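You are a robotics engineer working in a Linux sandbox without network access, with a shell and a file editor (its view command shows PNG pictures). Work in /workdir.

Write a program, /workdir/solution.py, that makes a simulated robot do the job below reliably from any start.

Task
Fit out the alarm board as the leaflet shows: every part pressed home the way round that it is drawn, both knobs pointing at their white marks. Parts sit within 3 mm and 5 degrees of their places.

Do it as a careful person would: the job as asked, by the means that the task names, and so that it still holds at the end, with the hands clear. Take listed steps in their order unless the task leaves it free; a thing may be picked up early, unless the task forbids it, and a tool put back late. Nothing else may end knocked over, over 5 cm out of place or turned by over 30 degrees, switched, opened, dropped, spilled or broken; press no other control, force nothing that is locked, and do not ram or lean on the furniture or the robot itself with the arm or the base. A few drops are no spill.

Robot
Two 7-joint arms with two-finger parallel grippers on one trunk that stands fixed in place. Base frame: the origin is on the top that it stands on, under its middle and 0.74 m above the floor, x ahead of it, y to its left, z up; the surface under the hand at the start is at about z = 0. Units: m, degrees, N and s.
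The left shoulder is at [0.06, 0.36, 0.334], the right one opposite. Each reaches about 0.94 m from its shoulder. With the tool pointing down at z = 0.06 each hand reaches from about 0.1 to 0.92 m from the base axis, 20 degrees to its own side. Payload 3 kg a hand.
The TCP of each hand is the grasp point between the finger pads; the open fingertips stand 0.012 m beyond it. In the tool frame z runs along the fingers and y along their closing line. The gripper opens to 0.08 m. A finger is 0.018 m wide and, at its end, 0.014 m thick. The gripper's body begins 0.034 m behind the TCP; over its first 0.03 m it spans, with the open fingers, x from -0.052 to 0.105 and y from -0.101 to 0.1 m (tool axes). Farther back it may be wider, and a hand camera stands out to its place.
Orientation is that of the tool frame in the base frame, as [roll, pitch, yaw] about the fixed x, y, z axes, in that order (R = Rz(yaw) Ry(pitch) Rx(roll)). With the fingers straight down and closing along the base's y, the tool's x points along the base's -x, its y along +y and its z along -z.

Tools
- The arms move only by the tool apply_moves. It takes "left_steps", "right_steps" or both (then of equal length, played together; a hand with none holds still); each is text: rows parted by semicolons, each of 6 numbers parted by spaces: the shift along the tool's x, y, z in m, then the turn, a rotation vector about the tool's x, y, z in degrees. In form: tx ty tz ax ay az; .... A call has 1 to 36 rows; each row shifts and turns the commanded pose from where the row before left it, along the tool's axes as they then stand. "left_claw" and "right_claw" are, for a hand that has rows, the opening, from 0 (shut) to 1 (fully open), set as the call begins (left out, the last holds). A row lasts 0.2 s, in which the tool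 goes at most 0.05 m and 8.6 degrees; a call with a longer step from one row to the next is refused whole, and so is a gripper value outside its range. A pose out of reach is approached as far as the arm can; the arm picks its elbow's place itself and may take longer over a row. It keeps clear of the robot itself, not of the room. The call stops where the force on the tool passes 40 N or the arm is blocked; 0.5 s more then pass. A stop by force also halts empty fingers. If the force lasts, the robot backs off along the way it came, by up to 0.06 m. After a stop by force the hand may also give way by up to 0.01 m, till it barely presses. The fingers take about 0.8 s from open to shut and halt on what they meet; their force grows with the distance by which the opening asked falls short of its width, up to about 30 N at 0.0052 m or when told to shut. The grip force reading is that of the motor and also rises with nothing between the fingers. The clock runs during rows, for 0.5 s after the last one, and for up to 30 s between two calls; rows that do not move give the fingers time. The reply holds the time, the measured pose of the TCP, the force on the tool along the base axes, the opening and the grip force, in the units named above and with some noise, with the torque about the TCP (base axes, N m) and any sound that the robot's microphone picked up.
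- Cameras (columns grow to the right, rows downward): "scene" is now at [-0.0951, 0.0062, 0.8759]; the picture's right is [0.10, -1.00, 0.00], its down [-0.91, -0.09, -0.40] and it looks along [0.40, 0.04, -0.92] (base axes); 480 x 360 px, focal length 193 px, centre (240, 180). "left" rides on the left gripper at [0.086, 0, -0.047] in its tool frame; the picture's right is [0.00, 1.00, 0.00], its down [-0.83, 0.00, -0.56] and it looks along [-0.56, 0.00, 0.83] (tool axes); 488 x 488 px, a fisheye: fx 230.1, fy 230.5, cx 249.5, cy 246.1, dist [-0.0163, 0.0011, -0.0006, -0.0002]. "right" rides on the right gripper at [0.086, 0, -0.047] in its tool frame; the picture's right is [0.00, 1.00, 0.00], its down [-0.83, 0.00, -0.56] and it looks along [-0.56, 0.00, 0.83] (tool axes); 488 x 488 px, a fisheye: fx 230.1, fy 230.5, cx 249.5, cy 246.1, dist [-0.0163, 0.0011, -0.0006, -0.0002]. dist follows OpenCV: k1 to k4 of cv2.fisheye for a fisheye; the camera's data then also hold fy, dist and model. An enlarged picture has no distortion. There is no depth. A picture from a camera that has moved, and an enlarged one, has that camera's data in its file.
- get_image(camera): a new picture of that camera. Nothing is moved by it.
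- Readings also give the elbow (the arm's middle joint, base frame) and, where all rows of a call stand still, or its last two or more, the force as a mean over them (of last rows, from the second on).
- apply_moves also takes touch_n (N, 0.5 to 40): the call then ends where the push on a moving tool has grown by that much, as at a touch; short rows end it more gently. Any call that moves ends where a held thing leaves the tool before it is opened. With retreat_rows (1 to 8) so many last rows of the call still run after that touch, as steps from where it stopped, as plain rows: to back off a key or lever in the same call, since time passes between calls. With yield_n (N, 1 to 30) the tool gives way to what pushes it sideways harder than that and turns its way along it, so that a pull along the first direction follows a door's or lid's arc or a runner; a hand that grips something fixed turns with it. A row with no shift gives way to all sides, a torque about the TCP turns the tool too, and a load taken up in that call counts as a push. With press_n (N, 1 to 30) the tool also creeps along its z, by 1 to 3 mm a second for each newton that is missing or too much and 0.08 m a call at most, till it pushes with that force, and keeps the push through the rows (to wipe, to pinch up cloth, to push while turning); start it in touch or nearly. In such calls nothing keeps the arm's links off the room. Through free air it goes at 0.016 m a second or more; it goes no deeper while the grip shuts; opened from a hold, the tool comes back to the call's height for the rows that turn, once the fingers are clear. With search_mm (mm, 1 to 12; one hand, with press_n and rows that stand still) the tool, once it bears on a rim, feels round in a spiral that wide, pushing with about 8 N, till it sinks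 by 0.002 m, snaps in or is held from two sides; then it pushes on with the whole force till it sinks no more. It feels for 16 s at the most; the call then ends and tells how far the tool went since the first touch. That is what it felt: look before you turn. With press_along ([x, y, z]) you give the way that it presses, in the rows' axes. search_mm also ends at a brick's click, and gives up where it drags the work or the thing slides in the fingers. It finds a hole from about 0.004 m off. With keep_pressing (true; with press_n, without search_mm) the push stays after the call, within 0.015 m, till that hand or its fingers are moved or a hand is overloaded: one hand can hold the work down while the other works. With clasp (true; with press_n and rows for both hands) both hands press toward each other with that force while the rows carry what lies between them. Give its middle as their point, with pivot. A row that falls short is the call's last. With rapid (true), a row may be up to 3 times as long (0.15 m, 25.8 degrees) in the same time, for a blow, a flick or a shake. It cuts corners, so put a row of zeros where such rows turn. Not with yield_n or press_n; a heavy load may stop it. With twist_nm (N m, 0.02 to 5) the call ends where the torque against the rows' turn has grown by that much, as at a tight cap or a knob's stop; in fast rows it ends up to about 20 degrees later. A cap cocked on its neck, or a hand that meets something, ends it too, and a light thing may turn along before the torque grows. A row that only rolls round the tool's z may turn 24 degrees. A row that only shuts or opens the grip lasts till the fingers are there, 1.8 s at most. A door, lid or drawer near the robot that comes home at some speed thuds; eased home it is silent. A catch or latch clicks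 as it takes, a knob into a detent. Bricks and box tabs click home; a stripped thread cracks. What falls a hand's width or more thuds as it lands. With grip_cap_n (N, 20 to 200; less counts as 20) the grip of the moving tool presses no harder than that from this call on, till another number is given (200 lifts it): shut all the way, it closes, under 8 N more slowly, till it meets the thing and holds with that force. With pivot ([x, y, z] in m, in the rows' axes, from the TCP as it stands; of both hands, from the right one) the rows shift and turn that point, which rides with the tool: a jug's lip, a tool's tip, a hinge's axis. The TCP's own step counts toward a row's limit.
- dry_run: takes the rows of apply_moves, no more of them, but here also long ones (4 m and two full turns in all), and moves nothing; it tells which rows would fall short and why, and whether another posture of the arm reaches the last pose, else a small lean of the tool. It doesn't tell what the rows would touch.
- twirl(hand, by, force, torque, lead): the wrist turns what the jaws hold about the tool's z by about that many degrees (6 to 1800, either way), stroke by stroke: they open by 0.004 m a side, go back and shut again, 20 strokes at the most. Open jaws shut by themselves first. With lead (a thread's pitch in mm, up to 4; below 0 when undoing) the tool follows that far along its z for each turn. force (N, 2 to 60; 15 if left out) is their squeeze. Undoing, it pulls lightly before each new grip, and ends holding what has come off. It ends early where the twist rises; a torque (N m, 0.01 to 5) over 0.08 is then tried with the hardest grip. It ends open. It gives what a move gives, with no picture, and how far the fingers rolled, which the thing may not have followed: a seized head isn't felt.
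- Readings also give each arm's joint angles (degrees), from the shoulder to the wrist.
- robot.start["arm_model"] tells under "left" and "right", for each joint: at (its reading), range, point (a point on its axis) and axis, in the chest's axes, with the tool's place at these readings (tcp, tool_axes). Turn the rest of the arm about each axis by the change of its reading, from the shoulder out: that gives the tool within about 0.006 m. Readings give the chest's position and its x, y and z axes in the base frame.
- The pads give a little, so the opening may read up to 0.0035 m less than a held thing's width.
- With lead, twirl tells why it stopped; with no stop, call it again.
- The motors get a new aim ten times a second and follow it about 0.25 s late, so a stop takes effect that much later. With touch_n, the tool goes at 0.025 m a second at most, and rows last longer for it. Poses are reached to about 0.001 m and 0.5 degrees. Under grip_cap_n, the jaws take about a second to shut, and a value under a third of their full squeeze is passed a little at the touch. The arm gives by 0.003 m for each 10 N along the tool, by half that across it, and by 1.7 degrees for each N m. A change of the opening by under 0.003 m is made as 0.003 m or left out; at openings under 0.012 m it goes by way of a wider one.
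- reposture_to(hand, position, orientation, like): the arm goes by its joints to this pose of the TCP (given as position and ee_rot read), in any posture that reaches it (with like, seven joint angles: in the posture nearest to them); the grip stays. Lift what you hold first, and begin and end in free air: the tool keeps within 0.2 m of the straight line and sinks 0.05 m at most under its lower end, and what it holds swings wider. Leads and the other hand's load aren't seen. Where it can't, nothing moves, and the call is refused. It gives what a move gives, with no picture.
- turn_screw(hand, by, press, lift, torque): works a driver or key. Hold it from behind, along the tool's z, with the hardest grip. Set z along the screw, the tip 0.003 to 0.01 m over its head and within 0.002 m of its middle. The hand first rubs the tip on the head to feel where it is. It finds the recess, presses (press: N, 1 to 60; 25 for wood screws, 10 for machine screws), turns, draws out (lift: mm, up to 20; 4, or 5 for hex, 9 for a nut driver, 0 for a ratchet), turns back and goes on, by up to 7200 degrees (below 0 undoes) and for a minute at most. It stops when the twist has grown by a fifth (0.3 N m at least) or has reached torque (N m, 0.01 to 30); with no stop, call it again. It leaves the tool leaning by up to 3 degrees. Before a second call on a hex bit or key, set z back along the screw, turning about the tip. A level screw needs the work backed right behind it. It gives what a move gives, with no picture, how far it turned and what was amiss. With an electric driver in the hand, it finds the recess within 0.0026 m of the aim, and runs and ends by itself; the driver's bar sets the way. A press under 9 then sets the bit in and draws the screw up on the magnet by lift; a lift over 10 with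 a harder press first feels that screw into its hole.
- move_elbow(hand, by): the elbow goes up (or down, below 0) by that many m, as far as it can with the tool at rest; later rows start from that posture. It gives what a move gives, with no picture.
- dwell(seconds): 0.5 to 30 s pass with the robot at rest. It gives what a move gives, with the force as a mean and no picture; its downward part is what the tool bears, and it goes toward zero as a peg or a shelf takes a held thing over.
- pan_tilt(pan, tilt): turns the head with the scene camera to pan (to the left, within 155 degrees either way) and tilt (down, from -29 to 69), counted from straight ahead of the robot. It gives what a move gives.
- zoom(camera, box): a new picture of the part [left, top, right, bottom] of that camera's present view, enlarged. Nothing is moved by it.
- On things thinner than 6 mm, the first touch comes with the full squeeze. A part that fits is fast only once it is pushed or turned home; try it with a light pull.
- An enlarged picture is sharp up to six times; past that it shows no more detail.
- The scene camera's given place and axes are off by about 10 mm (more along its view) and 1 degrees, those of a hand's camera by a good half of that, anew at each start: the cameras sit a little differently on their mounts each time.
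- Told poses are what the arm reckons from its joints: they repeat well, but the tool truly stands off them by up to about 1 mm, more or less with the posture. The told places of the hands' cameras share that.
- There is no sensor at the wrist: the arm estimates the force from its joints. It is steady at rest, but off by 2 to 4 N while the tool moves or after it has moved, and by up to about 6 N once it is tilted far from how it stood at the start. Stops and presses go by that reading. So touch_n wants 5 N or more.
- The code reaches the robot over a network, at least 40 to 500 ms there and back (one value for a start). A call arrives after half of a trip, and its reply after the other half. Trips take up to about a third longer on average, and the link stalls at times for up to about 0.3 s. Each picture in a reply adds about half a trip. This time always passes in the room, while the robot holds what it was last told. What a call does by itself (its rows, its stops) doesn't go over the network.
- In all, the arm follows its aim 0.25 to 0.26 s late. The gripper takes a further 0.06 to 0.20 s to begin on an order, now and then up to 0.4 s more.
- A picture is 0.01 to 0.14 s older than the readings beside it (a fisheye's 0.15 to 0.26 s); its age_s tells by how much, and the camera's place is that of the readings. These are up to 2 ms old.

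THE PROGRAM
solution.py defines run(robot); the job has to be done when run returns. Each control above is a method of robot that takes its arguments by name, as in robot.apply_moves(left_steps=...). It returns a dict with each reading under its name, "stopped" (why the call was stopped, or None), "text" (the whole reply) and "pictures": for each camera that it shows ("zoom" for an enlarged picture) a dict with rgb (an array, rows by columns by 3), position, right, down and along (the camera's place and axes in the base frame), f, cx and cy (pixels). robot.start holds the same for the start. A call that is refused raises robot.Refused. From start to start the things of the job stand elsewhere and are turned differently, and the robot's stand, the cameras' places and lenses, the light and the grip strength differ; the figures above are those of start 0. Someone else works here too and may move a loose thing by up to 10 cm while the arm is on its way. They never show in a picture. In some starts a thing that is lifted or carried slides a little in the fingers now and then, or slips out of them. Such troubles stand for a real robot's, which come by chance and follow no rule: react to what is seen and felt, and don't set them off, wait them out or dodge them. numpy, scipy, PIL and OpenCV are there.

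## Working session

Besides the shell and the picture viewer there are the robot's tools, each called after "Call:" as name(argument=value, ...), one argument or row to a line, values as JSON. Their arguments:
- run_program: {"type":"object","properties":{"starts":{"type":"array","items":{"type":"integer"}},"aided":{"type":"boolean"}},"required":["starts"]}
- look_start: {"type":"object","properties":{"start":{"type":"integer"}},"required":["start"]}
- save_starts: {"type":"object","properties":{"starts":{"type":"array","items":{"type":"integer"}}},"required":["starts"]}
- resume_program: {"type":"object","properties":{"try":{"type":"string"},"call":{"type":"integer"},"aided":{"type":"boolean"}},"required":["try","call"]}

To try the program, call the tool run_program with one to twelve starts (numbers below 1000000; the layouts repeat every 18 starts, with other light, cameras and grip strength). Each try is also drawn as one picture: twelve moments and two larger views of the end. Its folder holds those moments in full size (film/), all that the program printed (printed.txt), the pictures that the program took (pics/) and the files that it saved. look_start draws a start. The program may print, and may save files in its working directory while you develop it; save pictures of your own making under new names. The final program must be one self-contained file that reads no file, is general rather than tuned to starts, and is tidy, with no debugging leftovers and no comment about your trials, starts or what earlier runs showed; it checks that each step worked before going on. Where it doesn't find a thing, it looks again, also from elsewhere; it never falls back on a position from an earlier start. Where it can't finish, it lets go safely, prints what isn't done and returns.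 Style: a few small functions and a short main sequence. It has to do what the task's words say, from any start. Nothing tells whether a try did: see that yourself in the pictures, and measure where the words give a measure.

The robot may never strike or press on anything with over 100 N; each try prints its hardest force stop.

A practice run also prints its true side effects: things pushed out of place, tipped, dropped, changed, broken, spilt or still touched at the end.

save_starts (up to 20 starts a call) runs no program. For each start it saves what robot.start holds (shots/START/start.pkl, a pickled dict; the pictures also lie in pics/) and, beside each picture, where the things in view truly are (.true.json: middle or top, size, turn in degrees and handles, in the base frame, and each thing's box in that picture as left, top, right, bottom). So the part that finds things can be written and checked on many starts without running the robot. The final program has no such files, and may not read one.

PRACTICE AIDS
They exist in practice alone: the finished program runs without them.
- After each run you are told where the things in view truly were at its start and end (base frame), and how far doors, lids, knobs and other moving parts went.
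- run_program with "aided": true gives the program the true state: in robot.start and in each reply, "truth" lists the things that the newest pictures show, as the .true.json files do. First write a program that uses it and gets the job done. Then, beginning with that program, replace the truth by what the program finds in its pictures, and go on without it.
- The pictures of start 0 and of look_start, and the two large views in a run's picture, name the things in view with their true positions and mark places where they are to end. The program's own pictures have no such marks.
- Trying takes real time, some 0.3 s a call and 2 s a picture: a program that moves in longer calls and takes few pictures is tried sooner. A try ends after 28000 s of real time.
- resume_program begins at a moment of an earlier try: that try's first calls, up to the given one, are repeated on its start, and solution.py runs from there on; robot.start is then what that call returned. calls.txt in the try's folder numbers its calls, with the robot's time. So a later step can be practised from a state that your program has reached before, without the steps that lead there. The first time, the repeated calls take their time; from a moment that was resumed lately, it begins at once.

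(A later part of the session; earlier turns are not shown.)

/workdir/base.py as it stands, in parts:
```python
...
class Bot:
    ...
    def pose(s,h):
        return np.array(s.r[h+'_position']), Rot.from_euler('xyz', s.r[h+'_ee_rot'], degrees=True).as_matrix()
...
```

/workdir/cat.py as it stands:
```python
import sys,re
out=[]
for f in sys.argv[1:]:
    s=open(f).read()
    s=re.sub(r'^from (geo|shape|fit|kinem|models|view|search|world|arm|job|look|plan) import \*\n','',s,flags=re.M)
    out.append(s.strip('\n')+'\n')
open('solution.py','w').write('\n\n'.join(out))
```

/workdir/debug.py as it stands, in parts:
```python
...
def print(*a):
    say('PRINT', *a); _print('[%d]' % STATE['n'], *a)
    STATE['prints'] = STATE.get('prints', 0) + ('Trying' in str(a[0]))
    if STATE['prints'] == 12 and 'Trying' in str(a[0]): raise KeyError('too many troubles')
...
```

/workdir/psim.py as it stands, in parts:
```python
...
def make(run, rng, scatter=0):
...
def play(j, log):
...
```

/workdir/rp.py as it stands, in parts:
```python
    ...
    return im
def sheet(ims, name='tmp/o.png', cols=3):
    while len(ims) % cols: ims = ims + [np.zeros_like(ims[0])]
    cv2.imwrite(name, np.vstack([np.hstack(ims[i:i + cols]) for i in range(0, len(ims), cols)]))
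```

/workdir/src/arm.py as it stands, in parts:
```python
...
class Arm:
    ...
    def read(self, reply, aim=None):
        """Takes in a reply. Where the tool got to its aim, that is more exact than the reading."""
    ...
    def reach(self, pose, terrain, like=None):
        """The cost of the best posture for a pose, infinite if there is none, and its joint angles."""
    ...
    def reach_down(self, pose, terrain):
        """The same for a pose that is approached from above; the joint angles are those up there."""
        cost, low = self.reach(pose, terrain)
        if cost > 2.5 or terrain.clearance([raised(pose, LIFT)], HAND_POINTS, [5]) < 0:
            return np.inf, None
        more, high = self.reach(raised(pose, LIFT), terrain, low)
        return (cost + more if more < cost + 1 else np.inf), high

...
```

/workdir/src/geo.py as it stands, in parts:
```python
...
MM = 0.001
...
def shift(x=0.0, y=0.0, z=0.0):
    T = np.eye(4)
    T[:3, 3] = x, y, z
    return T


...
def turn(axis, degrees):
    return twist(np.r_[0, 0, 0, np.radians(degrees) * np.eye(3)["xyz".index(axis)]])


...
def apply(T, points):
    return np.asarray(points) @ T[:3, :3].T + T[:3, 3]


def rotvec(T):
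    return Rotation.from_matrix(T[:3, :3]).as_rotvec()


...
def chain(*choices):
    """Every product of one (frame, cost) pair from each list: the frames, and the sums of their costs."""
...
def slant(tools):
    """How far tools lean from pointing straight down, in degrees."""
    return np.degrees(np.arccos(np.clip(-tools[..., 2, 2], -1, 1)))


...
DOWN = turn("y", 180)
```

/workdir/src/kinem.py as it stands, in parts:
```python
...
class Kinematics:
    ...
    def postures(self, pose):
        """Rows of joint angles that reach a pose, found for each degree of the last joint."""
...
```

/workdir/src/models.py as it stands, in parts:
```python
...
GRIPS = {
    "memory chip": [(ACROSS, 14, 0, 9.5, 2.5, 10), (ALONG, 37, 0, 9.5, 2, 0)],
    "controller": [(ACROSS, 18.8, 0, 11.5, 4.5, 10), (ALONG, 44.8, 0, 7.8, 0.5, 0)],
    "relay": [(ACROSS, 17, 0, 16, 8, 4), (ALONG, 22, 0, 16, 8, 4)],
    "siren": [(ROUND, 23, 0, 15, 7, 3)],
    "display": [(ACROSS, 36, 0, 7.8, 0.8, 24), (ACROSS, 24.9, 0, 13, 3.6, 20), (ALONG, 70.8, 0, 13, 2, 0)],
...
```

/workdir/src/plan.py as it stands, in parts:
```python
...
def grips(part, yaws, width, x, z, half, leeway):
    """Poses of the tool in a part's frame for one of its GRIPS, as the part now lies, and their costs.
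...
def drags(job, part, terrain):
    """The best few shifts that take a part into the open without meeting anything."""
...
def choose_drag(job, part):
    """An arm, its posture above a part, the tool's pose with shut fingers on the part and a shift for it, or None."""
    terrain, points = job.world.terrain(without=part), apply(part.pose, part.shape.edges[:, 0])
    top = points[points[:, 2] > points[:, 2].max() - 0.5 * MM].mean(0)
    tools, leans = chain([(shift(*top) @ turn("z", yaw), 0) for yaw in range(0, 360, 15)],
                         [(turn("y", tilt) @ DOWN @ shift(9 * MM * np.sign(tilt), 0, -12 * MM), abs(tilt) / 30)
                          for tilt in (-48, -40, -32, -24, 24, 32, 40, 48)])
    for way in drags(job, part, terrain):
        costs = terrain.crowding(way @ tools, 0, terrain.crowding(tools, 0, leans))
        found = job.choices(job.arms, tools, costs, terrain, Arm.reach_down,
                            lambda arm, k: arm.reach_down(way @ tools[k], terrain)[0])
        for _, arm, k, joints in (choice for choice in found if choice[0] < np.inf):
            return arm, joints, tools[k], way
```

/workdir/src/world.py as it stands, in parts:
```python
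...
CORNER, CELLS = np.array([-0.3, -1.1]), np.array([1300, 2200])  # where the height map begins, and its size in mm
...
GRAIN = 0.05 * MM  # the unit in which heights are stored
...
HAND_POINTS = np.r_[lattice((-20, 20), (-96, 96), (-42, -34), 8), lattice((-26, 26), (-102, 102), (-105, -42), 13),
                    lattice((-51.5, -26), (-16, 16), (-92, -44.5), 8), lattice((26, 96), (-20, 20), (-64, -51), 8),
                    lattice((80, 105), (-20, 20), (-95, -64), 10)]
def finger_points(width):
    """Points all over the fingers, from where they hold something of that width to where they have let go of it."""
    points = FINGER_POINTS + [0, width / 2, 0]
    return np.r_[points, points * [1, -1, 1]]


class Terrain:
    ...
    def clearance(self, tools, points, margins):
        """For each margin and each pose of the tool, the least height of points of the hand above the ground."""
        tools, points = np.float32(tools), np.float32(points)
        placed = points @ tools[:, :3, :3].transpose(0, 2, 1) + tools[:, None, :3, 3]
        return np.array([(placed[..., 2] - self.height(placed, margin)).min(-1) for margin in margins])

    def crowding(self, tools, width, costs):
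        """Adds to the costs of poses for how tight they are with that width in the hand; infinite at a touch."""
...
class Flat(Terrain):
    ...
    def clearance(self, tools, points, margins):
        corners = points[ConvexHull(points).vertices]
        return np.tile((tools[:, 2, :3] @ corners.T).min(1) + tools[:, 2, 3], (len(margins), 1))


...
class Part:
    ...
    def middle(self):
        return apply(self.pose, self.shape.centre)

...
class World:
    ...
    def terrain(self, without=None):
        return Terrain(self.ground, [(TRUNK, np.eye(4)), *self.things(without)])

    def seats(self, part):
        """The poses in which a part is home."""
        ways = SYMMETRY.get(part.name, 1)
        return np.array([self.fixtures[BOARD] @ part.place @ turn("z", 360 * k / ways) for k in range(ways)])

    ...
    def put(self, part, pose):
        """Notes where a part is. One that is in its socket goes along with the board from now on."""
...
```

```bash
cd /workdir && cat src/world.py src/arm.py src/kinem.py; cat t33.py
```

```text
from models import *
# ---------------------------------------------------------------- what stands where, and the room around it

CORNER, CELLS = np.array([-0.3, -1.1]), np.array([1300, 2200])  # where the height map begins, and its size in mm
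GAP = 2.5 * MM  # how far each finger stands off a part before it closes
GRAIN = 0.05 * MM  # the unit in which heights are stored


def lattice(x, y, z, step):
    """Points all over a box that is given by its spans in mm."""
    spans = (np.linspace(a, b, int(np.ceil((b - a) / step)) + 1) for a, b in (x, y, z))
    points = np.array(list(itertools.product(*spans)))
    return points[((points == points.min(0)) | (points == points.max(0))).any(1)] * MM


FINGER_POINTS = np.r_[lattice((-9, 9), (0.6, 17.5), (-6, 12), 3), lattice((-11, 11), (3, 23.5), (-14, -6), 5),
                      lattice((-11, 11), (3, 29.5), (-34, -14), 7)]
HAND_POINTS = np.r_[lattice((-20, 20), (-96, 96), (-42, -34), 8), lattice((-26, 26), (-102, 102), (-105, -42), 13),
                    lattice((-51.5, -26), (-16, 16), (-92, -44.5), 8), lattice((26, 96), (-20, 20), (-64, -51), 8),
                    lattice((80, 105), (-20, 20), (-95, -64), 10)]


def finger_points(width):
    """Points all over the fingers, from where they hold something of that width to where they have let go of it."""
    points = FINGER_POINTS + [0, width / 2, 0]
    return np.r_[points, points * [1, -1, 1]]


class Terrain:
    """The height of everything on the table, on a grid of 1 mm."""

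    def __init__(self, ground, things):
        heights = np.zeros_like(ground)
        for points in sorted((apply(pose, points) for shape, pose in things for _, points in shape.solids),
                             key=lambda points: points[:, 2].max()):
            corners = cv2.convexHull(((points[:, :2] - CORNER)[:, ::-1] / MM * 16).astype(np.int32))
            cv2.fillConvexPoly(heights, corners, float(points[:, 2].max()), shift=4)
        self.maps = {0: np.uint16(np.maximum(heights, ground) / GRAIN + 0.5)}
        coarse = cv2.dilate(self.maps[0], np.ones((11, 11), np.uint8))[::10, ::10] * np.float32(GRAIN)
        self.surroundings = np.lib.stride_tricks.sliding_window_view(np.pad(coarse, 10, "edge"), (21, 21))

    def height(self, points, margin=0):
        """The highest ground within a margin (mm) around points; with a margin below 0, the lowest."""
        if margin not in self.maps:
            form = cv2.MORPH_ELLIPSE if abs(margin) < 8 else cv2.MORPH_RECT
            disc = cv2.getStructuringElement(form, (2 * abs(margin) + 1,) * 2)
            self.maps[margin] = (cv2.dilate if margin > 0 else cv2.erode)(self.maps[0], disc)
        return self.maps[margin][self.cells(points, 1)] * np.float32(GRAIN)

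    def cells(self, points, size):
        return tuple(((points[..., k] - CORNER[k]) / (size * MM) + 0.5).astype(int).clip(0, CELLS[k] // size - 1)
                     for k in (0, 1))

    def clearance(self, tools, points, margins):
        """For each margin and each pose of the tool, the least height of points of the hand above the ground."""
        tools, points = np.float32(tools), np.float32(points)
        placed = points @ tools[:, :3, :3].transpose(0, 2, 1) + tools[:, None, :3, 3]
        return np.array([(placed[..., 2] - self.height(placed, margin)).min(-1) for margin in margins])

    def crowding(self, tools, width, costs):
        """Adds to the costs of poses for how tight they are with that width in the hand; infinite at a touch."""
        costs = costs + np.where(slant(tools) < 60, 0, np.inf)
        for points, margins, heights in ((finger_points(width), (1, 2, 4), (0.3, 0.9, 1.9)),
                                         (HAND_POINTS, (5, 12, 25), (1, 3, 3))):
            for rows in batches(np.flatnonzero(costs < np.inf)):
                tight = self.clearance(tools[rows], points, margins) < np.array(heights)[:, None] * MM
                costs[rows] += np.where(tight[0], np.inf, [1.5, 0.5] @ tight[1:])
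        return costs

    def headroom(self, balls):
        """For rows of balls that cover an arm, their least distance from the ground."""
        cells = self.cells(balls, 10)
        x, y = (np.float32(CORNER[k] + 0.01 * (cells[k][..., None] + np.arange(-10, 11)) - balls[..., k, None])
                for k in (0, 1))
        z = (np.float32(balls[..., 2, None, None]) - self.surroundings[cells]).clip(0)
        return np.sqrt((x[..., None] ** 2 + y[..., None, :] ** 2 + z ** 2).min((1, 2, 3))) - 0.065


class Flat(Terrain):
    """A table with nothing on it."""

    def clearance(self, tools, points, margins):
        corners = points[ConvexHull(points).vertices]
        return np.tile((tools[:, 2, :3] @ corners.T).min(1) + tools[:, 2, 3], (len(margins), 1))


FLAT = Flat(np.zeros(CELLS, np.float32), [])


class Part:
    """A part, its place on the board, and what is known of it."""

    def __init__(self, name, x, y, z):
        self.name, self.shape, self.place = name, SHAPES[name], shift(x * MM, y * MM, z * MM)
        self.pose = self.plugged = None  # where it is; and where on the board, while it is in its socket
        self.snapped, self.presses = False, 0  # whether it was heard to snap in, and how often it was pressed again
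        self.lost_at, self.mirages = None, []  # where it was last, and where it was not, though it seemed to be
        self.done = False

    @property
    def middle(self):
        return apply(self.pose, self.shape.centre)

    @property
    def pressed(self):
        """Whether it has snapped in, or has been pressed so often that it must have."""
        return self.snapped or self.presses > 2


class World:
    """What is known of the table and the things on it."""

    def __init__(self):
        self.parts = [Part(*place) for place in PLACES]
        self.fixtures = {}
        self.ground = np.zeros(CELLS, np.float32)
        self.bare = np.zeros((0, 3))

    def things(self, without=None):
        """Shapes and poses of all that is known, but for one part or fixture."""
        for part in self.parts:
            if part.plugged is not None:
                part.pose = self.fixtures[BOARD] @ part.plugged
        return ([(shape, pose) for shape, pose in self.fixtures.items() if shape is not without]
                + [(part.shape, part.pose) for part in self.parts if part.pose is not None and part is not without])

    def terrain(self, without=None):
        return Terrain(self.ground, [(TRUNK, np.eye(4)), *self.things(without)])

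    def seats(self, part):
        """The poses in which a part is home."""
        ways = SYMMETRY.get(part.name, 1)
        return np.array([self.fixtures[BOARD] @ part.place @ turn("z", 360 * k / ways) for k in range(ways)])

    def misfit(self, part):
        """How a part lies against the nearest of its seats: aside and too high (m), tipped and turned (degrees)."""
        offset = min((inverse(seat) @ part.pose for seat in self.seats(part)), key=angle)
        turned = 0 if part.name == "siren" else np.degrees(rotvec(offset)[2])
        return np.linalg.norm(offset[:2, 3]), offset[2, 3], slant(offset @ DOWN), turned

    def put(self, part, pose):
        """Notes where a part is. One that is in its socket goes along with the board from now on."""
        part.pose, part.plugged, part.lost_at = pose, None, pose[:3, 3]
        aside, high, tipped, turned = self.misfit(part)
        if aside < 2.5 * MM and high < 4 * MM and tipped < 8 and (abs(turned) < 20 or part.name == "knob"):
            part.plugged = inverse(self.fixtures[BOARD]) @ pose
        elif part.snapped and np.linalg.norm(part.middle - apply(self.seats(part)[0], part.shape.centre)) < 8 * MM:
            part.plugged = part.place  # what has snapped in is fast, and must not be lifted
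from world import *
from view import *
from kinem import *
# ---------------------------------------------------------------- an arm with its gripper and camera

LIFT = 0.055  # the height from which a hand comes straight down
GIVE = 0.3 * MM  # how far the arm yields to one newton
NEAR = 3.5 * MM  # how far from its aim the tool may be read though it got there
STILL = np.zeros((1, 6))


class Trouble(Exception):
    """A step did not work."""


class NoWay(Trouble):
    """An arm cannot get to a posture."""


def enlarge(robot, camera, box):
    return robot.zoom(camera=camera, box=[int(edge) for edge in box])["pictures"]["zoom"]


def raised(tool, height):
    """The tool drawn back as steeply as it can be without its fingers moving sideways."""
    return shift(*height * unit(UP - tool[2, 1] * tool[:3, 1])) @ tool


class Arm:
    """One arm: where it is, what it holds, how it gets somewhere and what its camera sees."""

    def __init__(self, robot, side):
        self.robot, self.side, self.kinematics = robot, side, Kinematics(robot.start, side)
        self.part = self.held = None  # what it holds, and where in the tool's frame
        self.read(robot.start)
        self.lens = robot.start["pictures"][side]
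        self.camera = inverse(self.pose) @ camera_pose(self.lens)
        self.mounts = [self.camera[:3, 3].copy()]  # where the camera is in the tool's frame, by each picture
        self.correction, self.table_colour = np.eye(4), None
        y = self.kinematics.points[0, 1]
        self.parking = shift(0.36, y, 0.55) @ DOWN
        self.other_shoulder = np.array([[0.06, side - y, 0.334] for side in (-0.06, 0.06)])

    def read(self, reply, aim=None):
        """Takes in a reply. Where the tool got to its aim, that is more exact than the reading."""
        attitude = Rotation.from_euler("xyz", reply[self.side + "_ee_rot"], degrees=True)
        self.pose = frame(attitude.as_matrix(), reply[self.side + "_position"])
        if aim is not None and not reply["stopped"]:
            if distance(aim, self.pose) < NEAR and angle(inverse(aim) @ self.pose) < 1.5:
                self.pose = aim
        self.joints, self.width = np.radians(reply[self.side + "_joint angles"]), reply[self.side + "_gripper_width"]
        snap, pop = (str(reply.get("heard")).rfind(sound) for sound in ("snap", "pop"))
        if self.part and snap != pop:  # a part snaps into its socket, and pops where it comes loose again
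            self.part.snapped = snap > pop
        return reply

    def move(self, rows, aim=None, **options):
        options[self.side + "_steps"] = "; ".join(" ".join(f"{value:.6f}" for value in row) for row in rows)
        return self.read(self.robot.apply_moves(**options), aim)

    def grip(self, width):
        self.move(STILL, self.pose, **{self.side + "_claw": float(np.clip(width / 0.08, 0, 1))})

    def slide(self, target, step=0.012, **options):
        """Moves the tool straight to a pose."""
        change = inverse(self.pose) @ target
        count = int(min(35, max(np.linalg.norm(change[:3, 3]) / step, angle(change) / 4))) + 1
        spin = rotvec(change) / count
        return self.move([np.r_[change[:3, 3] / count @ twist(np.r_[0, 0, 0, k * spin])[:3, :3], np.degrees(spin)]
                          for k in range(count)], target, **options)

    def arrive(self, target, **options):
        """Moves the tool straight to a pose that it should reach freely."""
        reply = self.slide(target, **options)
        if reply["stopped"] or distance(self.pose, target) > NEAR:
            raise Trouble(f"the {self.side} hand did not get through")

    def press(self, force, **options):
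        """Pushes down and takes the load off again.

        Under load the arm gives way outward, so the push leans a little toward its shoulder.
        """
        up = unit(UP + 0.15 * unit((self.pose[:3, 3] - self.kinematics.points[0]) * [1, 1, 0])) @ self.pose[:3, :3]
        reply = self.move(STILL.repeat(10, 0), press_n=force, press_along=(-up).tolist(), **options)
        load = reply[self.side + "_contact_force"][2]
        if load > 6:
            self.move(np.tile(np.r_[up * GIVE * (load - 3) / 2, 0, 0, 0], (2, 1)))

    def room(self, balls, terrain):
        """For rows of balls that cover the arm, their least distance from the ground and the other shoulder."""
        apart = np.linalg.norm(balls[:, :, None] - self.other_shoulder, axis=3).min((1, 2))
        return np.minimum(terrain.headroom(balls), apart - 0.145)

    def reach(self, pose, terrain, like=None):
        """The cost of the best posture for a pose, infinite if there is none, and its joint angles."""
        options = self.kinematics.postures(pose)
        costs = self.kinematics.strain(options) + (0 if like is None else ((options - like) ** 2).sum(1))
        best = np.argsort(costs)[:90:3]
        if not len(best):
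            return np.inf, None
        room = self.room(self.kinematics.forward(options[best])[1], terrain)
        costs = costs[best] + np.where(room < 0, np.inf, np.maximum(0, 1 - room / 0.04))
        return costs.min(), options[best[costs.argmin()]]

    def reach_down(self, pose, terrain):
        """The same for a pose that is approached from above; the joint angles are those up there."""
        cost, low = self.reach(pose, terrain)
        if cost > 2.5 or terrain.clearance([raised(pose, LIFT)], HAND_POINTS, [5]) < 0:
            return np.inf, None
        more, high = self.reach(raised(pose, LIFT), terrain, low)
        return (cost + more if more < cost + 1 else np.inf), high

    def route(self, goal, terrain, lift, band):
        """Postures on a way to a goal that is kept up by lift, and within a band across the middle of the table."""
        first, last = self.kinematics.forward(np.array([self.joints, goal]))[0][:, :3, 3]
        count = int(max(np.linalg.norm(last - first) / 0.18, np.abs(goal - self.joints).max() / 1.2)) + 1
        stops = []
        for share in np.linspace(0, 1, count + 1):
            between, point = self.joints + share * (goal - self.joints), first + share * (last - first)
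            pose = self.kinematics.forward(between[None])[0][0]
            height = max(point[2], min(first[2], last[2]) + lift)
            pose[:3, 3] = np.clip(point[0], 0.38 - band, 0.38 + band), point[1], height
            if 0 < share < 1 or np.linalg.norm(pose[:3, 3] - point) > 0.01:
                cost, joints = self.reach(pose, terrain, between)
                stops.append(joints if cost < np.inf else between)
        return [*stops, goal]

    def risk(self, stops, terrain):
        """A cost for the stretches of a route that come close to something; infinite if it would touch."""
        path = np.concatenate([np.linspace(a, b, int(np.abs(b - a).max() / 0.025) + 2)
                               for a, b in zip([self.joints, *stops], stops)])
        tools, balls = self.kinematics.forward(path)
        load = apply(self.held, self.part.shape.corners) if self.part else np.zeros((0, 3))
        gaps = terrain.clearance(tools, np.r_[HAND_POINTS, finger_points(self.width), load], (3, 9, 20))
        touching, *close = (gaps < [[0.003], [0.008], [0.014]]) | (self.room(balls, terrain) < [[-0.008], [0], [0.01]])
        return np.inf if touching[touching.argmin():].any() else np.sum(close)

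    def travel(self, goal, terrain, detour=True):
        """Takes the arm to a posture by the safest of several routes, if need be by way of its parking place."""
        ways = list(itertools.product((0, 0.03, 0.07, 0.14, 0.26), (1, 0.1, 0.03)))
        for _ in range(4):
            routes = [self.route(goal, terrain, *way) for way in ways]
            risks = [self.risk(stops, terrain) + 40 * lift + len(stops) for stops, (lift, _) in zip(routes, ways)]
            if min(risks, default=np.inf) == np.inf:
                break
            try:
                for joints in routes[np.argmin(risks)]:
                    self.swing(joints)
                return
            except self.robot.Refused:
                ways = [way for way, risk in zip(ways, risks) if risk > min(risks)]
        if not detour:
            raise NoWay(f"the {self.side} arm found no way")
        self.park(terrain)
        self.travel(goal, terrain, False)

    def swing(self, joints):
        """Takes the arm straight to a posture."""
        pose = self.kinematics.forward(joints[None])[0][0]
        attitude = Rotation.from_matrix(pose[:3, :3]).as_euler("xyz", degrees=True)
        reply = self.robot.reposture_to(hand=self.side, position=pose[:3, 3].tolist(), orientation=attitude.tolist(),
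                                        like=np.degrees(joints).tolist())
        if self.read(reply, pose)["stopped"]:
            raise Trouble(f"the {self.side} arm was stopped on its way")

    def park(self, terrain):
        if distance(self.pose, self.parking) > 0.01:
            options = self.kinematics.postures(self.parking)
            self.travel(options[self.kinematics.strain(options).argmin()], terrain, False)

    def picture(self, point, radius):
        """An enlarged view of what lies within a radius of a point."""
        self.read(self.robot.dwell(seconds=0.5))
        seen = apply(inverse(self.pose @ self.correction @ self.camera), point)
        half = int(np.clip(self.lens["f"] * np.arctan(radius / np.linalg.norm(seen)), 41, 140))
        middle = self.lens["f"] * np.arccos(unit(seen)[2]) * unit(seen[:2]) + [self.lens["cx"], self.lens["cy"]]
        column, row = np.clip(middle, half, len(self.lens["rgb"]) - half).astype(int)
        picture = enlarge(self.robot, self.side, [column - half, row - half, column + half, row + half])
        self.mounts.append(apply(inverse(self.pose), picture["position"]))
        self.camera[:3, 3] = np.median(self.mounts, 0)
        self.pose[:3, 3] = picture["position"] - self.pose[:3, :3] @ self.camera[:3, 3]
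        fingers = [(FINGER, self.pose @ turn("z", way) @ shift(0, self.width / 2)) for way in (0, 180)]
        view = View(picture, seen[2], self.pose, fingers).correct(self.correction)
        return view if self.table_colour is None else view.balance(self.table_colour)
from geo import *
# ---------------------------------------------------------------- arm kinematics

# The joint angles within which the elbow stays up and the wrist is not flipped.
PLAIN = np.array([[-125, -80, -80, 0, -100, -30, -360], [125, 99, 80, 180, 100, 130, 360]])


def spins(axis, angles):
    cross = np.cross(np.eye(3), axis)
    return np.eye(3) + np.sin(angles)[:, None, None] * cross + (1 - np.cos(angles))[:, None, None] * cross @ cross


def angle_about(axis, a, b):
    """The turn about an axis that takes a toward b."""
    return np.arctan2(np.cross(a, b) @ axis, (a * b).sum(-1) - (a @ axis) * (b @ axis))


def two_turns(first, second, a, b, branch):
    """The turns about two square axes that together take a to b; nan where there are none."""
    between = (b @ first)[..., None] * first + (a @ second)[..., None] * second
    rest = (a * a).sum(-1) - (between * between).sum(-1)
    between = between + (branch * np.sqrt(np.where(rest < 0, np.nan, rest)))[:, None] * np.cross(first, second)
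    return angle_about(first, between, b), angle_about(second, a, between)


class Kinematics:
    """Forward and inverse kinematics of one arm, for many postures at once. Joint angles are in radians."""

    def __init__(self, start, side):
        model, chest = start["arm_model"][side], np.array(start["chest position"])
        self.rest, self.limits = np.radians(model["at"]), np.radians(np.clip(np.transpose(model["range"]), *PLAIN))
        self.points, self.axes = np.array(model["point"]) + chest, unit(np.array(model["axis"]))
        self.tool = frame(np.array(model["tool_axes"]).T, model["tcp"] + chest)

    def forward(self, q):
        """For rows of joint angles: the tool's poses, and the middles of balls that cover the arm from the elbow on."""
        T, points, axes = np.tile(np.eye(4), (len(q), 1, 1)), [], []
        for point, axis, change in zip(self.points, self.axes, (q - self.rest).T):
            points.append(T[:, :3, :3] @ point + T[:, :3, 3])
            axes.append(T[:, :3, :3] @ axis)
            T[:, :3, :3] = T[:, :3, :3] @ spins(axis, change)
            T[:, :3, 3] = points[-1] - T[:, :3, :3] @ point
        T = T @ self.tool
        balls = [points[3] + part * (points[4] - points[3]) + side * 0.06 * axes[3 if part < 0.5 else 5]
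                 for part in (0, 0.35, 0.7, 1) for side in (-1, 1)]
        return T, np.stack(balls + [points[6] - back * T[:, :3, 2] for back in (-0.02, 0.07, 0.13)], 1)

    def postures(self, pose):
        """Rows of joint angles that reach a pose, found for each degree of the last joint."""
        (shoulder, _, _, elbow, wrist, _, hand), axes = self.points, self.axes
        last, wrist_branch, shoulder_branch = (grid.ravel() for grid in np.meshgrid(
            np.arange(*self.limits[:, 6], np.radians(1)) - self.rest[6], (-1, 1), (-1, 1)))
        whole = pose @ inverse(self.tool)
        seen = spins(axes[6], last) @ (apply(inverse(whole), shoulder) - hand) + hand - wrist
        fore, upper = wrist - elbow, shoulder - elbow
        squares = fore @ fore, upper @ upper
        cosine = (sum(squares) - (seen * seen).sum(1)) / (2 * np.sqrt(np.prod(squares)))
        bent = angle_about(axes[3], fore, upper)
        bend = bent - np.sign(bent) * np.arccos(np.where(np.abs(cosine) < 0.985, cosine, np.nan))
        lower = [bend, *two_turns(axes[4], axes[5], seen, spins(axes[3], -bend) @ upper - fore, wrist_branch), last]
        R = whole[:3, :3]
        for axis, change in zip(axes[:2:-1], lower[::-1]):
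            R = R @ spins(axis, -change)
        swing, lean = two_turns(axes[0], axes[1], axes[2], R @ axes[2], shoulder_branch)
        roll = angle_about(axes[2], axes[1], spins(axes[1], -lean) @ spins(axes[0], -swing) @ R @ axes[1])
        q = (np.array([swing, lean, roll, *lower]).T + self.rest - self.limits[0]) % (2 * np.pi) + self.limits[0]
        return q[((q > self.limits[0] + 0.06) & (q < self.limits[1] - 0.06)).all(1)]

    def strain(self, q):
        """How awkward postures are: near a joint's limit, or with the elbow or the wrist swung out."""
        gap = np.minimum(q - self.limits[0], self.limits[1] - q)
        near = np.maximum(0, 1 - gap / np.radians([20, 20, 20, 12, 20, 20, 25]))
        return (near ** 2 + [0.03, 0, 0.25, 0, 0.08, 0, 0.01] * q ** 2).sum(1)
from psim import *
seed,run=int(sys.argv[1]),sys.argv[2]; name=sys.argv[3]
run=[r for r in S if r.endswith('start'+run)][0]
rng = np.random.default_rng([seed, int(run[9:])]); j = make(run, rng, 2); w=j.world
for p in w.parts:
    if p.name==name: break
    w.put(p,w.seats(p)[0])
print([(q.name[:3],q.middle*1e3) for q in w.parts if q.plugged is None], np.degrees(rotvec(p.pose)))
ter=w.terrain(without=p)
fr,c=grips(p,*GRIPS[name][0]); c2=ter.crowding(p.pose@fr,.016,c); print('grips',np.isfinite(c).sum(),np.isfinite(c2).sum())
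for k in np.argsort(c2)[:400:25]:
    if c2[k]<np.inf: T=p.pose@fr[k]; print('%.1f slant %.0f'%(c2[k],slant(T)),T[:3,0].round(1).tolist(),[(len(a.kinematics.postures(T)),'%.1f'%a.reach(T,ter)[0],'%.1f'%a.reach_down(T,ter)[0]) for a in j.arms])
print('drags',[x[:3,3]*1e3 for x in drags(j,p,ter)]); print(choose_drag(j,p))
```

```bash
cd /workdir && cat psim.py && cat src/models.py && cat build.sh && nproc && free -g
```

```text
"""ideal-execution planning simulator: python3 psim.py seeds..."""
import sys, pickle, time; sys.path.insert(0, 'src')
from job import *
np.set_printoptions(precision=0, suppress=True, linewidth=200)
S = pickle.load(open('tmp/scenes.pkl', 'rb')); START = pickle.load(open('shots/0/start.pkl', 'rb'))
NAMES = {'memory chip': 'memory', 'controller': 'controller', 'relay': 'relay', 'siren': 'siren', 'display': 'display', 'smoke sensor': 'smoke', 'motion sensor': 'motion', 'terminal block': 'terminal', 'knob': 'knob', 'red key': 'red', 'yellow key': 'yellow key', 'green key': 'green key'}
class R: start = START; Refused = KeyError
def swing(a, q): a.joints = q; a.pose = a.kinematics.forward(q[None])[0][0]; a.count += 1
def slide(a, T):
    o = a.kinematics.postures(T)
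    if not len(o): raise Trouble('no ik in slide')
    swing(a, o[((o - a.joints) ** 2).sum(1).argmin()])
Arm.swing = swing; Arm.count = 0
def make(run, rng, scatter=0):
    pic, X, col, g, F, T = S[run]; j = Job.__new__(Job); j.robot = R; w = j.world = World(); j.setbacks = []; j.active = None
    j.arms = [Arm(R, s) for s in ('left', 'right')]
    for a in j.arms: o = a.kinematics.postures(a.parking); swing(a, o[a.kinematics.strain(o).argmin()])
    w.ground = g.astype(np.float32) / 1000; w.fixtures.update(zip((LEAFLET, BOARD, *TRAYS), F)); used = set()
    dy = next((t['centre'][1] for n, t in T.items() if 'dust' in n), -0.72); wall = int((dy - .128 + 1.1) * 1000); w.ground[:1020, wall:1100] = 0; w.ground[:, :wall] = 2
    w.ground[510:735, wall + 60:wall + 195] = .03
    for p in w.parts:
        n = next((n for n in T if NAMES[p.name] in n and n not in used), None); used.add(n)
        if n is None: p.pose = shift(.16, 0, 0); continue
        t = T[n]; A = turn('z', t['yaw'])
        if t['tilt'] > 45:
            h = t['foot_top_z'][1] - t['foot_top_z'][0]
            c = [A @ upended(u) for u in SIDES[SIDES[:, 2] == 0]]; c = sorted(c, key=lambda A: abs(np.ptp(apply(A, p.shape.corners)[:, 2]) - h) + rng.random() * 1e-4); A = turn('z', 90 * rng.integers(4)) @ c[0]
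        p.pose = shift(*t['centre'][:2], t['foot_top_z'][0]) @ resting(p.shape, A)
    if scatter:
        B = w.fixtures.pop(BOARD); ter = w.terrain()
        for _ in range(200):
            a = rng.uniform(0, 7); P = shift(*rng.uniform(.05, .1) * np.array([np.cos(a), np.sin(a), 0])) @ B
            if ter.height(apply(P, grid((0, 0), (.106, .076), .004)), 3).max() < MM: B = P; break
        w.fixtures[BOARD] = B
    for p in rng.permutation(w.parts)[:scatter]:
        ter = w.terrain(without=p); A = turn('z', rng.uniform(0, 360)) @ frame(p.pose[:3, :3])
        for _ in range(200):
            a = rng.uniform(0, 7); c = p.middle + rng.uniform(.03, .1) * np.array([np.cos(a), np.sin(a), 0]); P = shift(*c[:2]) @ resting(p.shape, A)
            pts = apply(P, p.shape.edges[:, 0]); h = ter.height(pts, 2)
            if np.ptp(h) < MM and h[0] < .006 and c[0] > .1: p.pose = shift(0, 0, h[0]) @ P; break
    return j
def fall(p, T, tool):
    z = apply(T, p.shape.corners)[:, 2].min(); mid = apply(T, p.shape.centre); A = frame(T[:3, :3]); h = lambda A: -apply(A, p.shape.corners - p.shape.centre)[:, 2].min()
    for _ in range(200): A = min([A] + [twist(np.r_[0, 0, 0, s * .01 * tool[:3, 1]]) @ A for s in (-1, 1)], key=h)
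    return shift(*mid[:2], z) @ resting(p.shape, A)
def play(j, log):
    w = j.world
    for p in w.parts:
        j.setbacks = []; steps = ''
        for k in range(8):
            try:
                g = choose_grasp(j, p); d = (not g or j.visits(p.middle, .03) > 3) and choose_drag(j, p)
                if d:
                    arm, q, tool, way = d; j.use(arm); arm.width = 0; j.setbacks.append((arm, tool)); arm.travel(q, w.terrain()); slide(arm, raised(way @ tool, LIFT)); w.put(p, way @ p.pose); steps += 'D'; continue
                if not g: raise Trouble('no grasp, no drag')
                arm, q, grip, span = g
                j.use(arm); arm.width = span + 2 * GAP
                with j.aiming(arm, p.pose @ grip): arm.travel(q, w.terrain()); slide(arm, p.pose @ grip); Q.append(arm.joints)
                arm.part, arm.held, arm.width, p.pose = p, inverse(grip), span - .0007, None
                slide(arm, shift(0, 0, LIFT) @ arm.pose); way = choose_seat(j, arm)
                if way: arm.travel(way[0], w.terrain()); tool = w.seats(p)[way[1]] @ grip
                else: q, tool = choose_rest(j, arm); arm.travel(q, w.terrain()); j.setbacks.append((arm, tool))
                slide(arm, tool); Q.append(arm.joints); w.put(p, tool @ arm.held if way else fall(p, tool @ arm.held, tool)); arm.part = None; slide(arm, raised(tool, LIFT))
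                if way: break
                steps += 'R'
            except Trouble as e:
                steps += '[%s %s]' % (p.pose is not None and (p.middle * 1e3, 'up%.0f' % slant(p.pose @ DOWN)), e)
                for a in j.arms: a.part = None
                if p.pose is None or 'no grasp' in str(e): w.put(p, w.seats(p)[0]); break
        else: steps += ' LOOP'; w.put(p, w.seats(p)[0])
        if steps: log.append('%s:%s' % (p.name[:3], steps))
Q = []
if __name__ == '__main__':
    scatter = int(sys.argv[1])
    for seed in map(int, sys.argv[2:]):
        for run in S:
            rng = np.random.default_rng([seed, int(run[9:])]); j = make(run, rng, scatter); log = []; t = time.time(); play(j, log)
            print(seed, run[4:], j.world.fixtures[BOARD][:2, 3] * 1e3, '%.0fs' % (time.time() - t), '; '.join(log).replace('array', ''), flush=True)
    print(np.degrees(np.percentile(Q, [0, 2, 98, 100], axis=0)))
from shape import *
# ---------------------------------------------------------------- the things of the job, in mm

def plug(length, width):
    return hull(box("black", length - 1.6, width - 1.6, 0, 0), box("black", length, width, 0.8, 7))


def plate(colour, length, width, low=7.0, high=8.6):
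    return hull(box(colour, length - 1.6, width, low, high), box(colour, length, width - 1.6, low, high))


def key_top(colour):
    return [hull(box(colour, 16, 16, 0, 11), box(colour, 14, 14, 12, 12)), box(colour, 6, 6, -0.05, 0)]


PLUGS = {"memory chip": (33, 11), "controller": (38, 13), "relay": (16, 11), "siren": (12, 12), "display": (44, 14),
         "smoke sensor": (24, 12), "motion sensor": (20, 9), "terminal block": (9, 16)}
BODIES = {
    "memory chip": [box("black", 37, 14, 7, 12, bevel=0.3), lathe("pale", [(2.7, 12), (2.7, 12.05)], -14, sides=12)],
    "controller": [plate("blue", 44.8, 18.8), *(box("black", 38, 2, 8.6, 16.2, 2, y) for y in (-8.3, 8.3)),
                   box("pale", 9.2, 9, 8.6, 13.15, -17.8, bevel=0.5), box("pale", 3.4, 5.9, 8.6, 10.7, 11, bevel=0.3),
                   lathe("black", [(5.35, 8.6), (5.35, 9.3)], sides=4)],
    "relay": [box("blue", 22, 17, 7, 24, bevel=0.4)],
    "siren": [lathe("black", [(11.5, 7), (11.5, 22), (10.5, 23)])],
    "display": [plate("board", 80, 36), box("black", 70.8, 24.9, 8.6, 16.6, bevel=0.3),
                box("lime", 64, 15.1, 16.6, 16.7), box("pale", 40, 2.5, 8.6, 9.4, -18, 15.55)],
    "smoke sensor": [plate("blue", 33, 22), lathe("rust", [(10, 8.6), (10, 13.6)], -5),
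                     lathe("pale", [(9.45, 13.6), (9.45, 17.5), (7.4, 23.6)], -5),
                     box("blue", 7, 7, 8.6, 13.6, 11.4, 3, 0.3)],
    "motion sensor": [plate("board", 33, 25), box("beige", 23, 23, 8.6, 13.6, -4, bevel=0.3),
                      lathe("beige", [(10.5, 13.6), (10.5, 18.6), (9.7, 22), (7.4, 25), (4, 27), (0.2, 27.7)], -4,
                            sides=20),
                      *(box("orange", 6, 6, 8.6, 13.6, 12, y, 0.3) for y in (-5, 5))],
    "terminal block": [box("green", 16, 22, 7, 24, bevel=0.5),
                       *(box("black", 0.1, 4.4, 12.1, 17.6, 8, y) for y in (-7, 0, 7)),
                       *(lathe("pale", [(2.5, 24), (2.5, 24.1)], 0, y, 10) for y in (-7, 0, 7))],
    "knob": [lathe("black", [(10, 0), (10, 14.8), (9.1, 16)]), box("pale", 2.1, 8.6, 16, 16.1, 0, 4.6),
             box("pale", 2, 0.4, 3, 14, 0, 10)],
    "red key": key_top("red"), "yellow key": key_top("yellow"), "green key": key_top("green")}
SHAPES = {name: Shape(solids + ([plug(*PLUGS[name])] if name in PLUGS else [])) for name, solids in BODIES.items()}

# The places on the board in the leaflet's order: the part, and x, y, z of its foot. All parts face as the board does.
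PLACES = [("memory chip", -12, -2, 15), ("controller", -68, -2, 15), ("relay", 33, -2, 15), ("siren", 74, -2, 15),
          ("display", -52, 44, 15), ("smoke sensor", 74, 46, 15), ("motion sensor", 24, 46, 15),
          ("terminal block", 86, -46, 15), ("knob", -78, -46, 21.5), ("knob", -40, -46, 21.5),
          ("red key", -6, -46, 19.5), ("yellow key", 24, -46, 19.5), ("green key", 54, -46, 19.5)]


def mount(name, x, y, low):
    """What a board or tray has for taking a part."""
    if name in PLUGS:
        return walls("black", PLUGS[name][0] + 5.4, PLUGS[name][1] + 5.4, low, low + 8, x, y)
    if name == "knob":
        return [box("pale", 12.4, 12.4, low, 21.5, x, y, 0.3), lathe("pale", [(3, 21.5), (3, 30.3)], x, y, 12),
                box("pale", 2, 6, low, low + 0.1, x, y + 14.5)]
    return [box(name.split()[0], 20.3, 20.3, low, low + 0.1, x, y), box("black", 13.1, 13.1, low, 19, x, y, 0.3),
            box("pale", 5.8, 5.8, 19, 24.3, x, y, 0.2)]


def tray(colour, holders):
    return Shape([box(colour, 220, 280, 0, 5), *walls(colour, 220, 280, 5, 11.6, thick=3.8, chamfer=0),
                  *(solid for name, x, y in holders for solid in mount(name, x, y, 5))], 2 * MM)


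def leaning(colour, width, height, x, y, thick=1.0):
    """A patch of the leaflet, which leans back from its lower edge."""
    return colour, apply(turn("x", 63), box(colour, width, height, -thick / 2, thick / 2, x, y)[1])


BOARD = Shape([box("pale", 212, 152, 0, 12.4, bevel=1.2), box("board", 202, 142, 12.4, 14),
               lathe("pale", [(2.5, 14), (2.5, 14.1)], -35, -2, 12),
               *(solid for name, x, y, _ in PLACES for solid in mount(name, x, y, 14))], 2 * MM, rounded=1)
TRAYS = [tray("beige", [("controller", 52, 0), ("display", 30, 70), ("memory chip", -30, 0), ("relay", -62, 70)]),
         tray("grey", [("smoke sensor", 25, 70), ("motion sensor", -55, 70), ("terminal block", 25, 0),
                       ("siren", -55, 0)])]
LEAFLET = Shape([*(leaning("pale", 420, 12, 0, y) for y in range(6, 300, 12)), leaning("board", 78, 48, -151, 216, 2),
                 leaning("board", 100, 62, -23, 50, 2), leaning("board", 94, 68, 128, 49, 2)], 20 * MM)
# The room that the robot keeps around its two columns and its mast.
TRUNK = Shape([*(lathe("pale", [(98, 0), (98, 400)], 60, y, 36) for y in (-360, 360)),
               box("black", 180, 84, 0, 105, -25), box("black", 200, 56, 0, 900, -85)], 50 * MM)
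FINGER = Shape([box("black", 18, 9.5, -5.3, 10.5, 0, 4.25),
                hull(box("pale", 18, 4, 11, 11, 0, 11), box("pale", 19, 6, -6, -6, 0, 12)),
                hull(box("pale", 19, 6, -6, -6, 0, 12), box("pale", 22, 19, -34, -20, 0, 17.5))])

# How many ways round a part looks and fits the same.
SYMMETRY = {"relay": 2, "siren": 4, "red key": 4, "yellow key": 4, "green key": 4}

# Where parts can be gripped: the closing directions (0 is across y), the width, x and z of the middle of the gripped
# faces, half of their height, and how far the fingers may stand along them from the middle.
ALONG, ACROSS, ROUND = (90, 270), (0, 180), range(0, 360, 15)
KEY_GRIPS = [(ALONG + ACROSS, 16, 0, 6, 5, 5)]
GRIPS = {
    "memory chip": [(ACROSS, 14, 0, 9.5, 2.5, 10), (ALONG, 37, 0, 9.5, 2, 0)],
    "controller": [(ACROSS, 18.8, 0, 11.5, 4.5, 10), (ALONG, 44.8, 0, 7.8, 0.5, 0)],
    "relay": [(ACROSS, 17, 0, 16, 8, 4), (ALONG, 22, 0, 16, 8, 4)],
    "siren": [(ROUND, 23, 0, 15, 7, 3)],
    "display": [(ACROSS, 36, 0, 7.8, 0.8, 24), (ACROSS, 24.9, 0, 13, 3.6, 20), (ALONG, 70.8, 0, 13, 2, 0)],
    "smoke sensor": [(ACROSS, 22, 0, 7.8, 0.8, 6), (ALONG, 33, 0, 7.8, 0.8, 0), (ROUND, 20, -5, 13, 1.5, 0)],
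    "motion sensor": [(ACROSS, 25, 0, 7.8, 0.8, 6), (ALONG, 33, 0, 7.8, 0.8, 0), (ROUND, 21, -4, 17.5, 1.5, 0)],
    "terminal block": [(ACROSS, 22, 0, 16, 8, 4), (ALONG, 16, 0, 16, 8, 4)],
    "knob": [(ROUND, 20, 0, 8, 7, 3)], "red key": KEY_GRIPS, "yellow key": KEY_GRIPS, "green key": KEY_GRIPS}
#!/bin/bash
# ./build.sh [debug.py]
cd /workdir && python3 cat.py src/{geo,shape,models,view,fit,search,kinem,world,arm,look,plan,job}.py "$@" && python3 -c "import solution" && wc -l solution.py
2
               total        used        free      shared  buff/cache   available
Mem:               3           0           3           0           0           3
Swap:              0           0           0
```

```bash
cd /workdir && cat > t34.py <<'E'
from psim import *
seed,run=int(sys.argv[1]),sys.argv[2]; name=sys.argv[3]
run=[r for r in S if r.endswith('start'+run)][0]
rng = np.random.default_rng([seed, int(run[9:])]); j = make(run, rng, 2); w=j.world
for p in w.parts:
    if p.name==name: break
    w.put(p,w.seats(p)[0])
print([(q.name[:3],q.middle*1e3) for q in w.parts if q.plugged is None], np.degrees(rotvec(p.pose)))
ter=w.terrain(without=p)
H=w.terrain().maps[0]*GRAIN
c=((p.middle[:2]-CORNER)/MM).astype(int)
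im=np.clip(H[c[0]-200:c[0]+200,c[1]-200:c[1]+200]/0.04,0,1)*255
cv2.imwrite('tmp/o.png',cv2.resize(im[::-1,::-1].astype(np.uint8),(800,800),interpolation=0))
fr,c=grips(p,*GRIPS[name][0]); T=p.pose@fr; ok=np.isfinite(c)
f=ter.clearance(T[ok],finger_points(.016),(1,))[0]; h=ter.clearance(T[ok],HAND_POINTS,(5,))[0]
print('grips',ok.sum(),'fingers ok',(f>.0003).sum(),'hand ok',(h>.001).sum(),'both',((f>.0003)&(h>.001)).sum())
print('drags',[x[:3,3]*1e3 for x in drags(j,p,ter)])
points=apply(p.pose,p.shape.edges[:,0]); top = points[points[:, 2] > points[:, 2].max() - 0.5 * MM].mean(0)
tools, leans = chain([(shift(*top) @ turn("z", yaw), 0) for yaw in range(0, 360, 15)],
                     [(turn("y", tilt) @ DOWN @ shift(9 * MM * np.sign(tilt), 0, -12 * MM), abs(tilt) / 30)
                      for tilt in (-56,-48, -40, -32, -24,-12,12, 24, 32, 40, 48,56)])
c=ter.crowding(tools,0,leans)
for k in np.flatnonzero(c<np.inf):
    T=tools[k]; print(k//12*15,k%12,'%.1f slant %.0f'%(c[k],slant(T)),[(len(a.kinematics.postures(T)),'%.1f'%a.reach(T,ter)[0],'%.1f'%a.reach_down(T,ter)[0]) for a in j.arms])
E
python3 - 103 2 "red key" < t34.py
```

```text
[('red', array([ 177., -338.,    6.])), ('yel', array([ 315., -344.,   11.])), ('gre', array([ 285., -275.,   11.]))] [ 0.  0. 76.]
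grips 2352 fingers ok 272 hand ok 0 both 0
drags [array([ 8., 29.,  0.]), array([ 0., 50.,  0.]), array([ 0., 70.,  0.]), array([15.,  0.,  0.]), array([ 8., 13.,  0.]), array([14.,  4.,  0.])]
0 11 2.4 slant 56 [(32, '1.1', '1.6'), (119, '1.0', '1.7')]
15 11 3.9 slant 56 [(44, 'inf', 'inf'), (118, 'inf', 'inf')]
30 11 3.9 slant 56 [(55, 'inf', 'inf'), (112, 'inf', 'inf')]
345 11 3.9 slant 56 [(0, 'inf', 'inf'), (118, 'inf', 'inf')]
```

View /workdir/tmp/o.png

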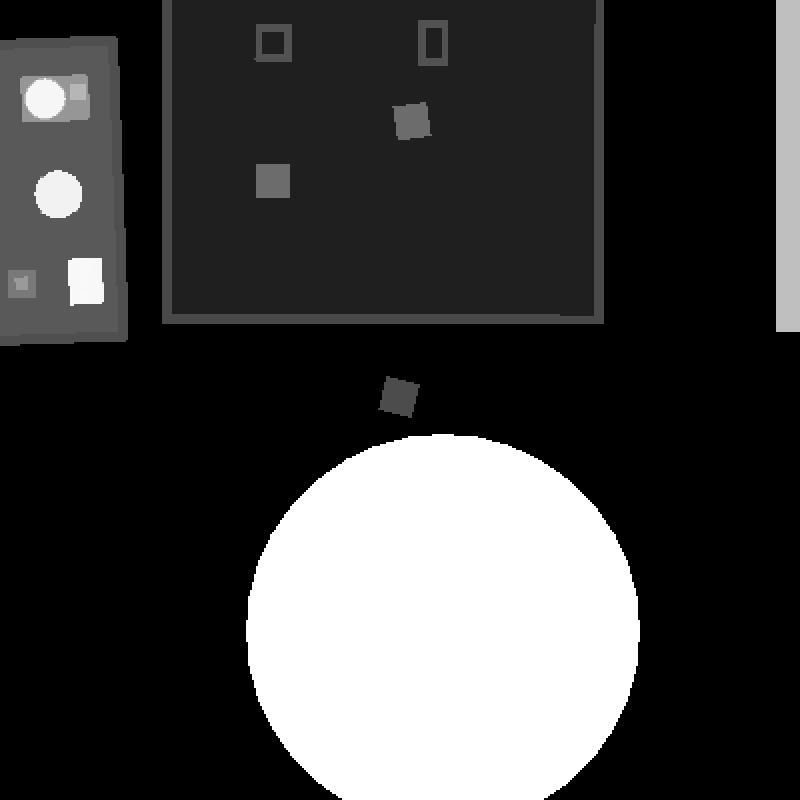

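```bash
cd /workdir && cp -r src old/src5 && python3 - <<'E'
import re
s=open('src/plan.py').read()
a="for tilt in (-48, -40, -32, -24, 24, 32, 40, 48)])"
b="for tilt in (-55, -48, -40, -32, -24, 24, 32, 40, 48, 55)])"
assert a in s
open('src/plan.py','w').write(s.replace(a,b))
E
cat > t35.py <<'E'
from psim import *
for seed,run in ((103,'2'),(104,'8')):
    run=[r for r in S if r.endswith('start'+run)][0]
    rng = np.random.default_rng([seed, int(run[9:])]); j = make(run, rng, 2); log=[]; play(j,log); print(seed,run,log,flush=True)
E
time python3 - < t35.py
```

```text
103 009_start2 ['rel:R', 'ter:R', 'kno:R', 'red:D']
104 009_start8 ['rel:R', 'yel:DR']
real	1m46.662s
user	1m46.408s
sys	0m0.436s
```

```bash
cd /workdir && ./build.sh && head -30 solution.py && grep -n "truth\|open(\|pickle\|debug" solution.py; df -h /workdir | tail -1
```

```text
1746 solution.py
"""Fits out the alarm board as its leaflet shows.

Every thing of the job is modelled as a few coloured solids, found in the pictures by its colours and measured by its
edges. The board serves to calibrate the cameras. Then the parts are taken in the leaflet's order: each is looked at
closely, gripped, stood upright first if it has fallen over, lined up over its socket by the hand's camera, pressed till
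it snaps in, and looked at again. Arms move by routes that are checked against a height map of the table.

Poses are 4 x 4 frames. Lengths are in metres and angles in degrees, unless noted.
"""
import contextlib
import itertools

import cv2
import numpy as np
from scipy import ndimage
from scipy.optimize import least_squares
from scipy.spatial import ConvexHull
from scipy.spatial.transform import Rotation

MM = 0.001
UP = np.array([0.0, 0.0, 1.0])


# ---------------------------------------------------------------- frames

def shift(x=0.0, y=0.0, z=0.0):
    T = np.eye(4)
    T[:3, 3] = x, y, z
    return T

/dev/vda        252G  5.0G   77G   7% /
```

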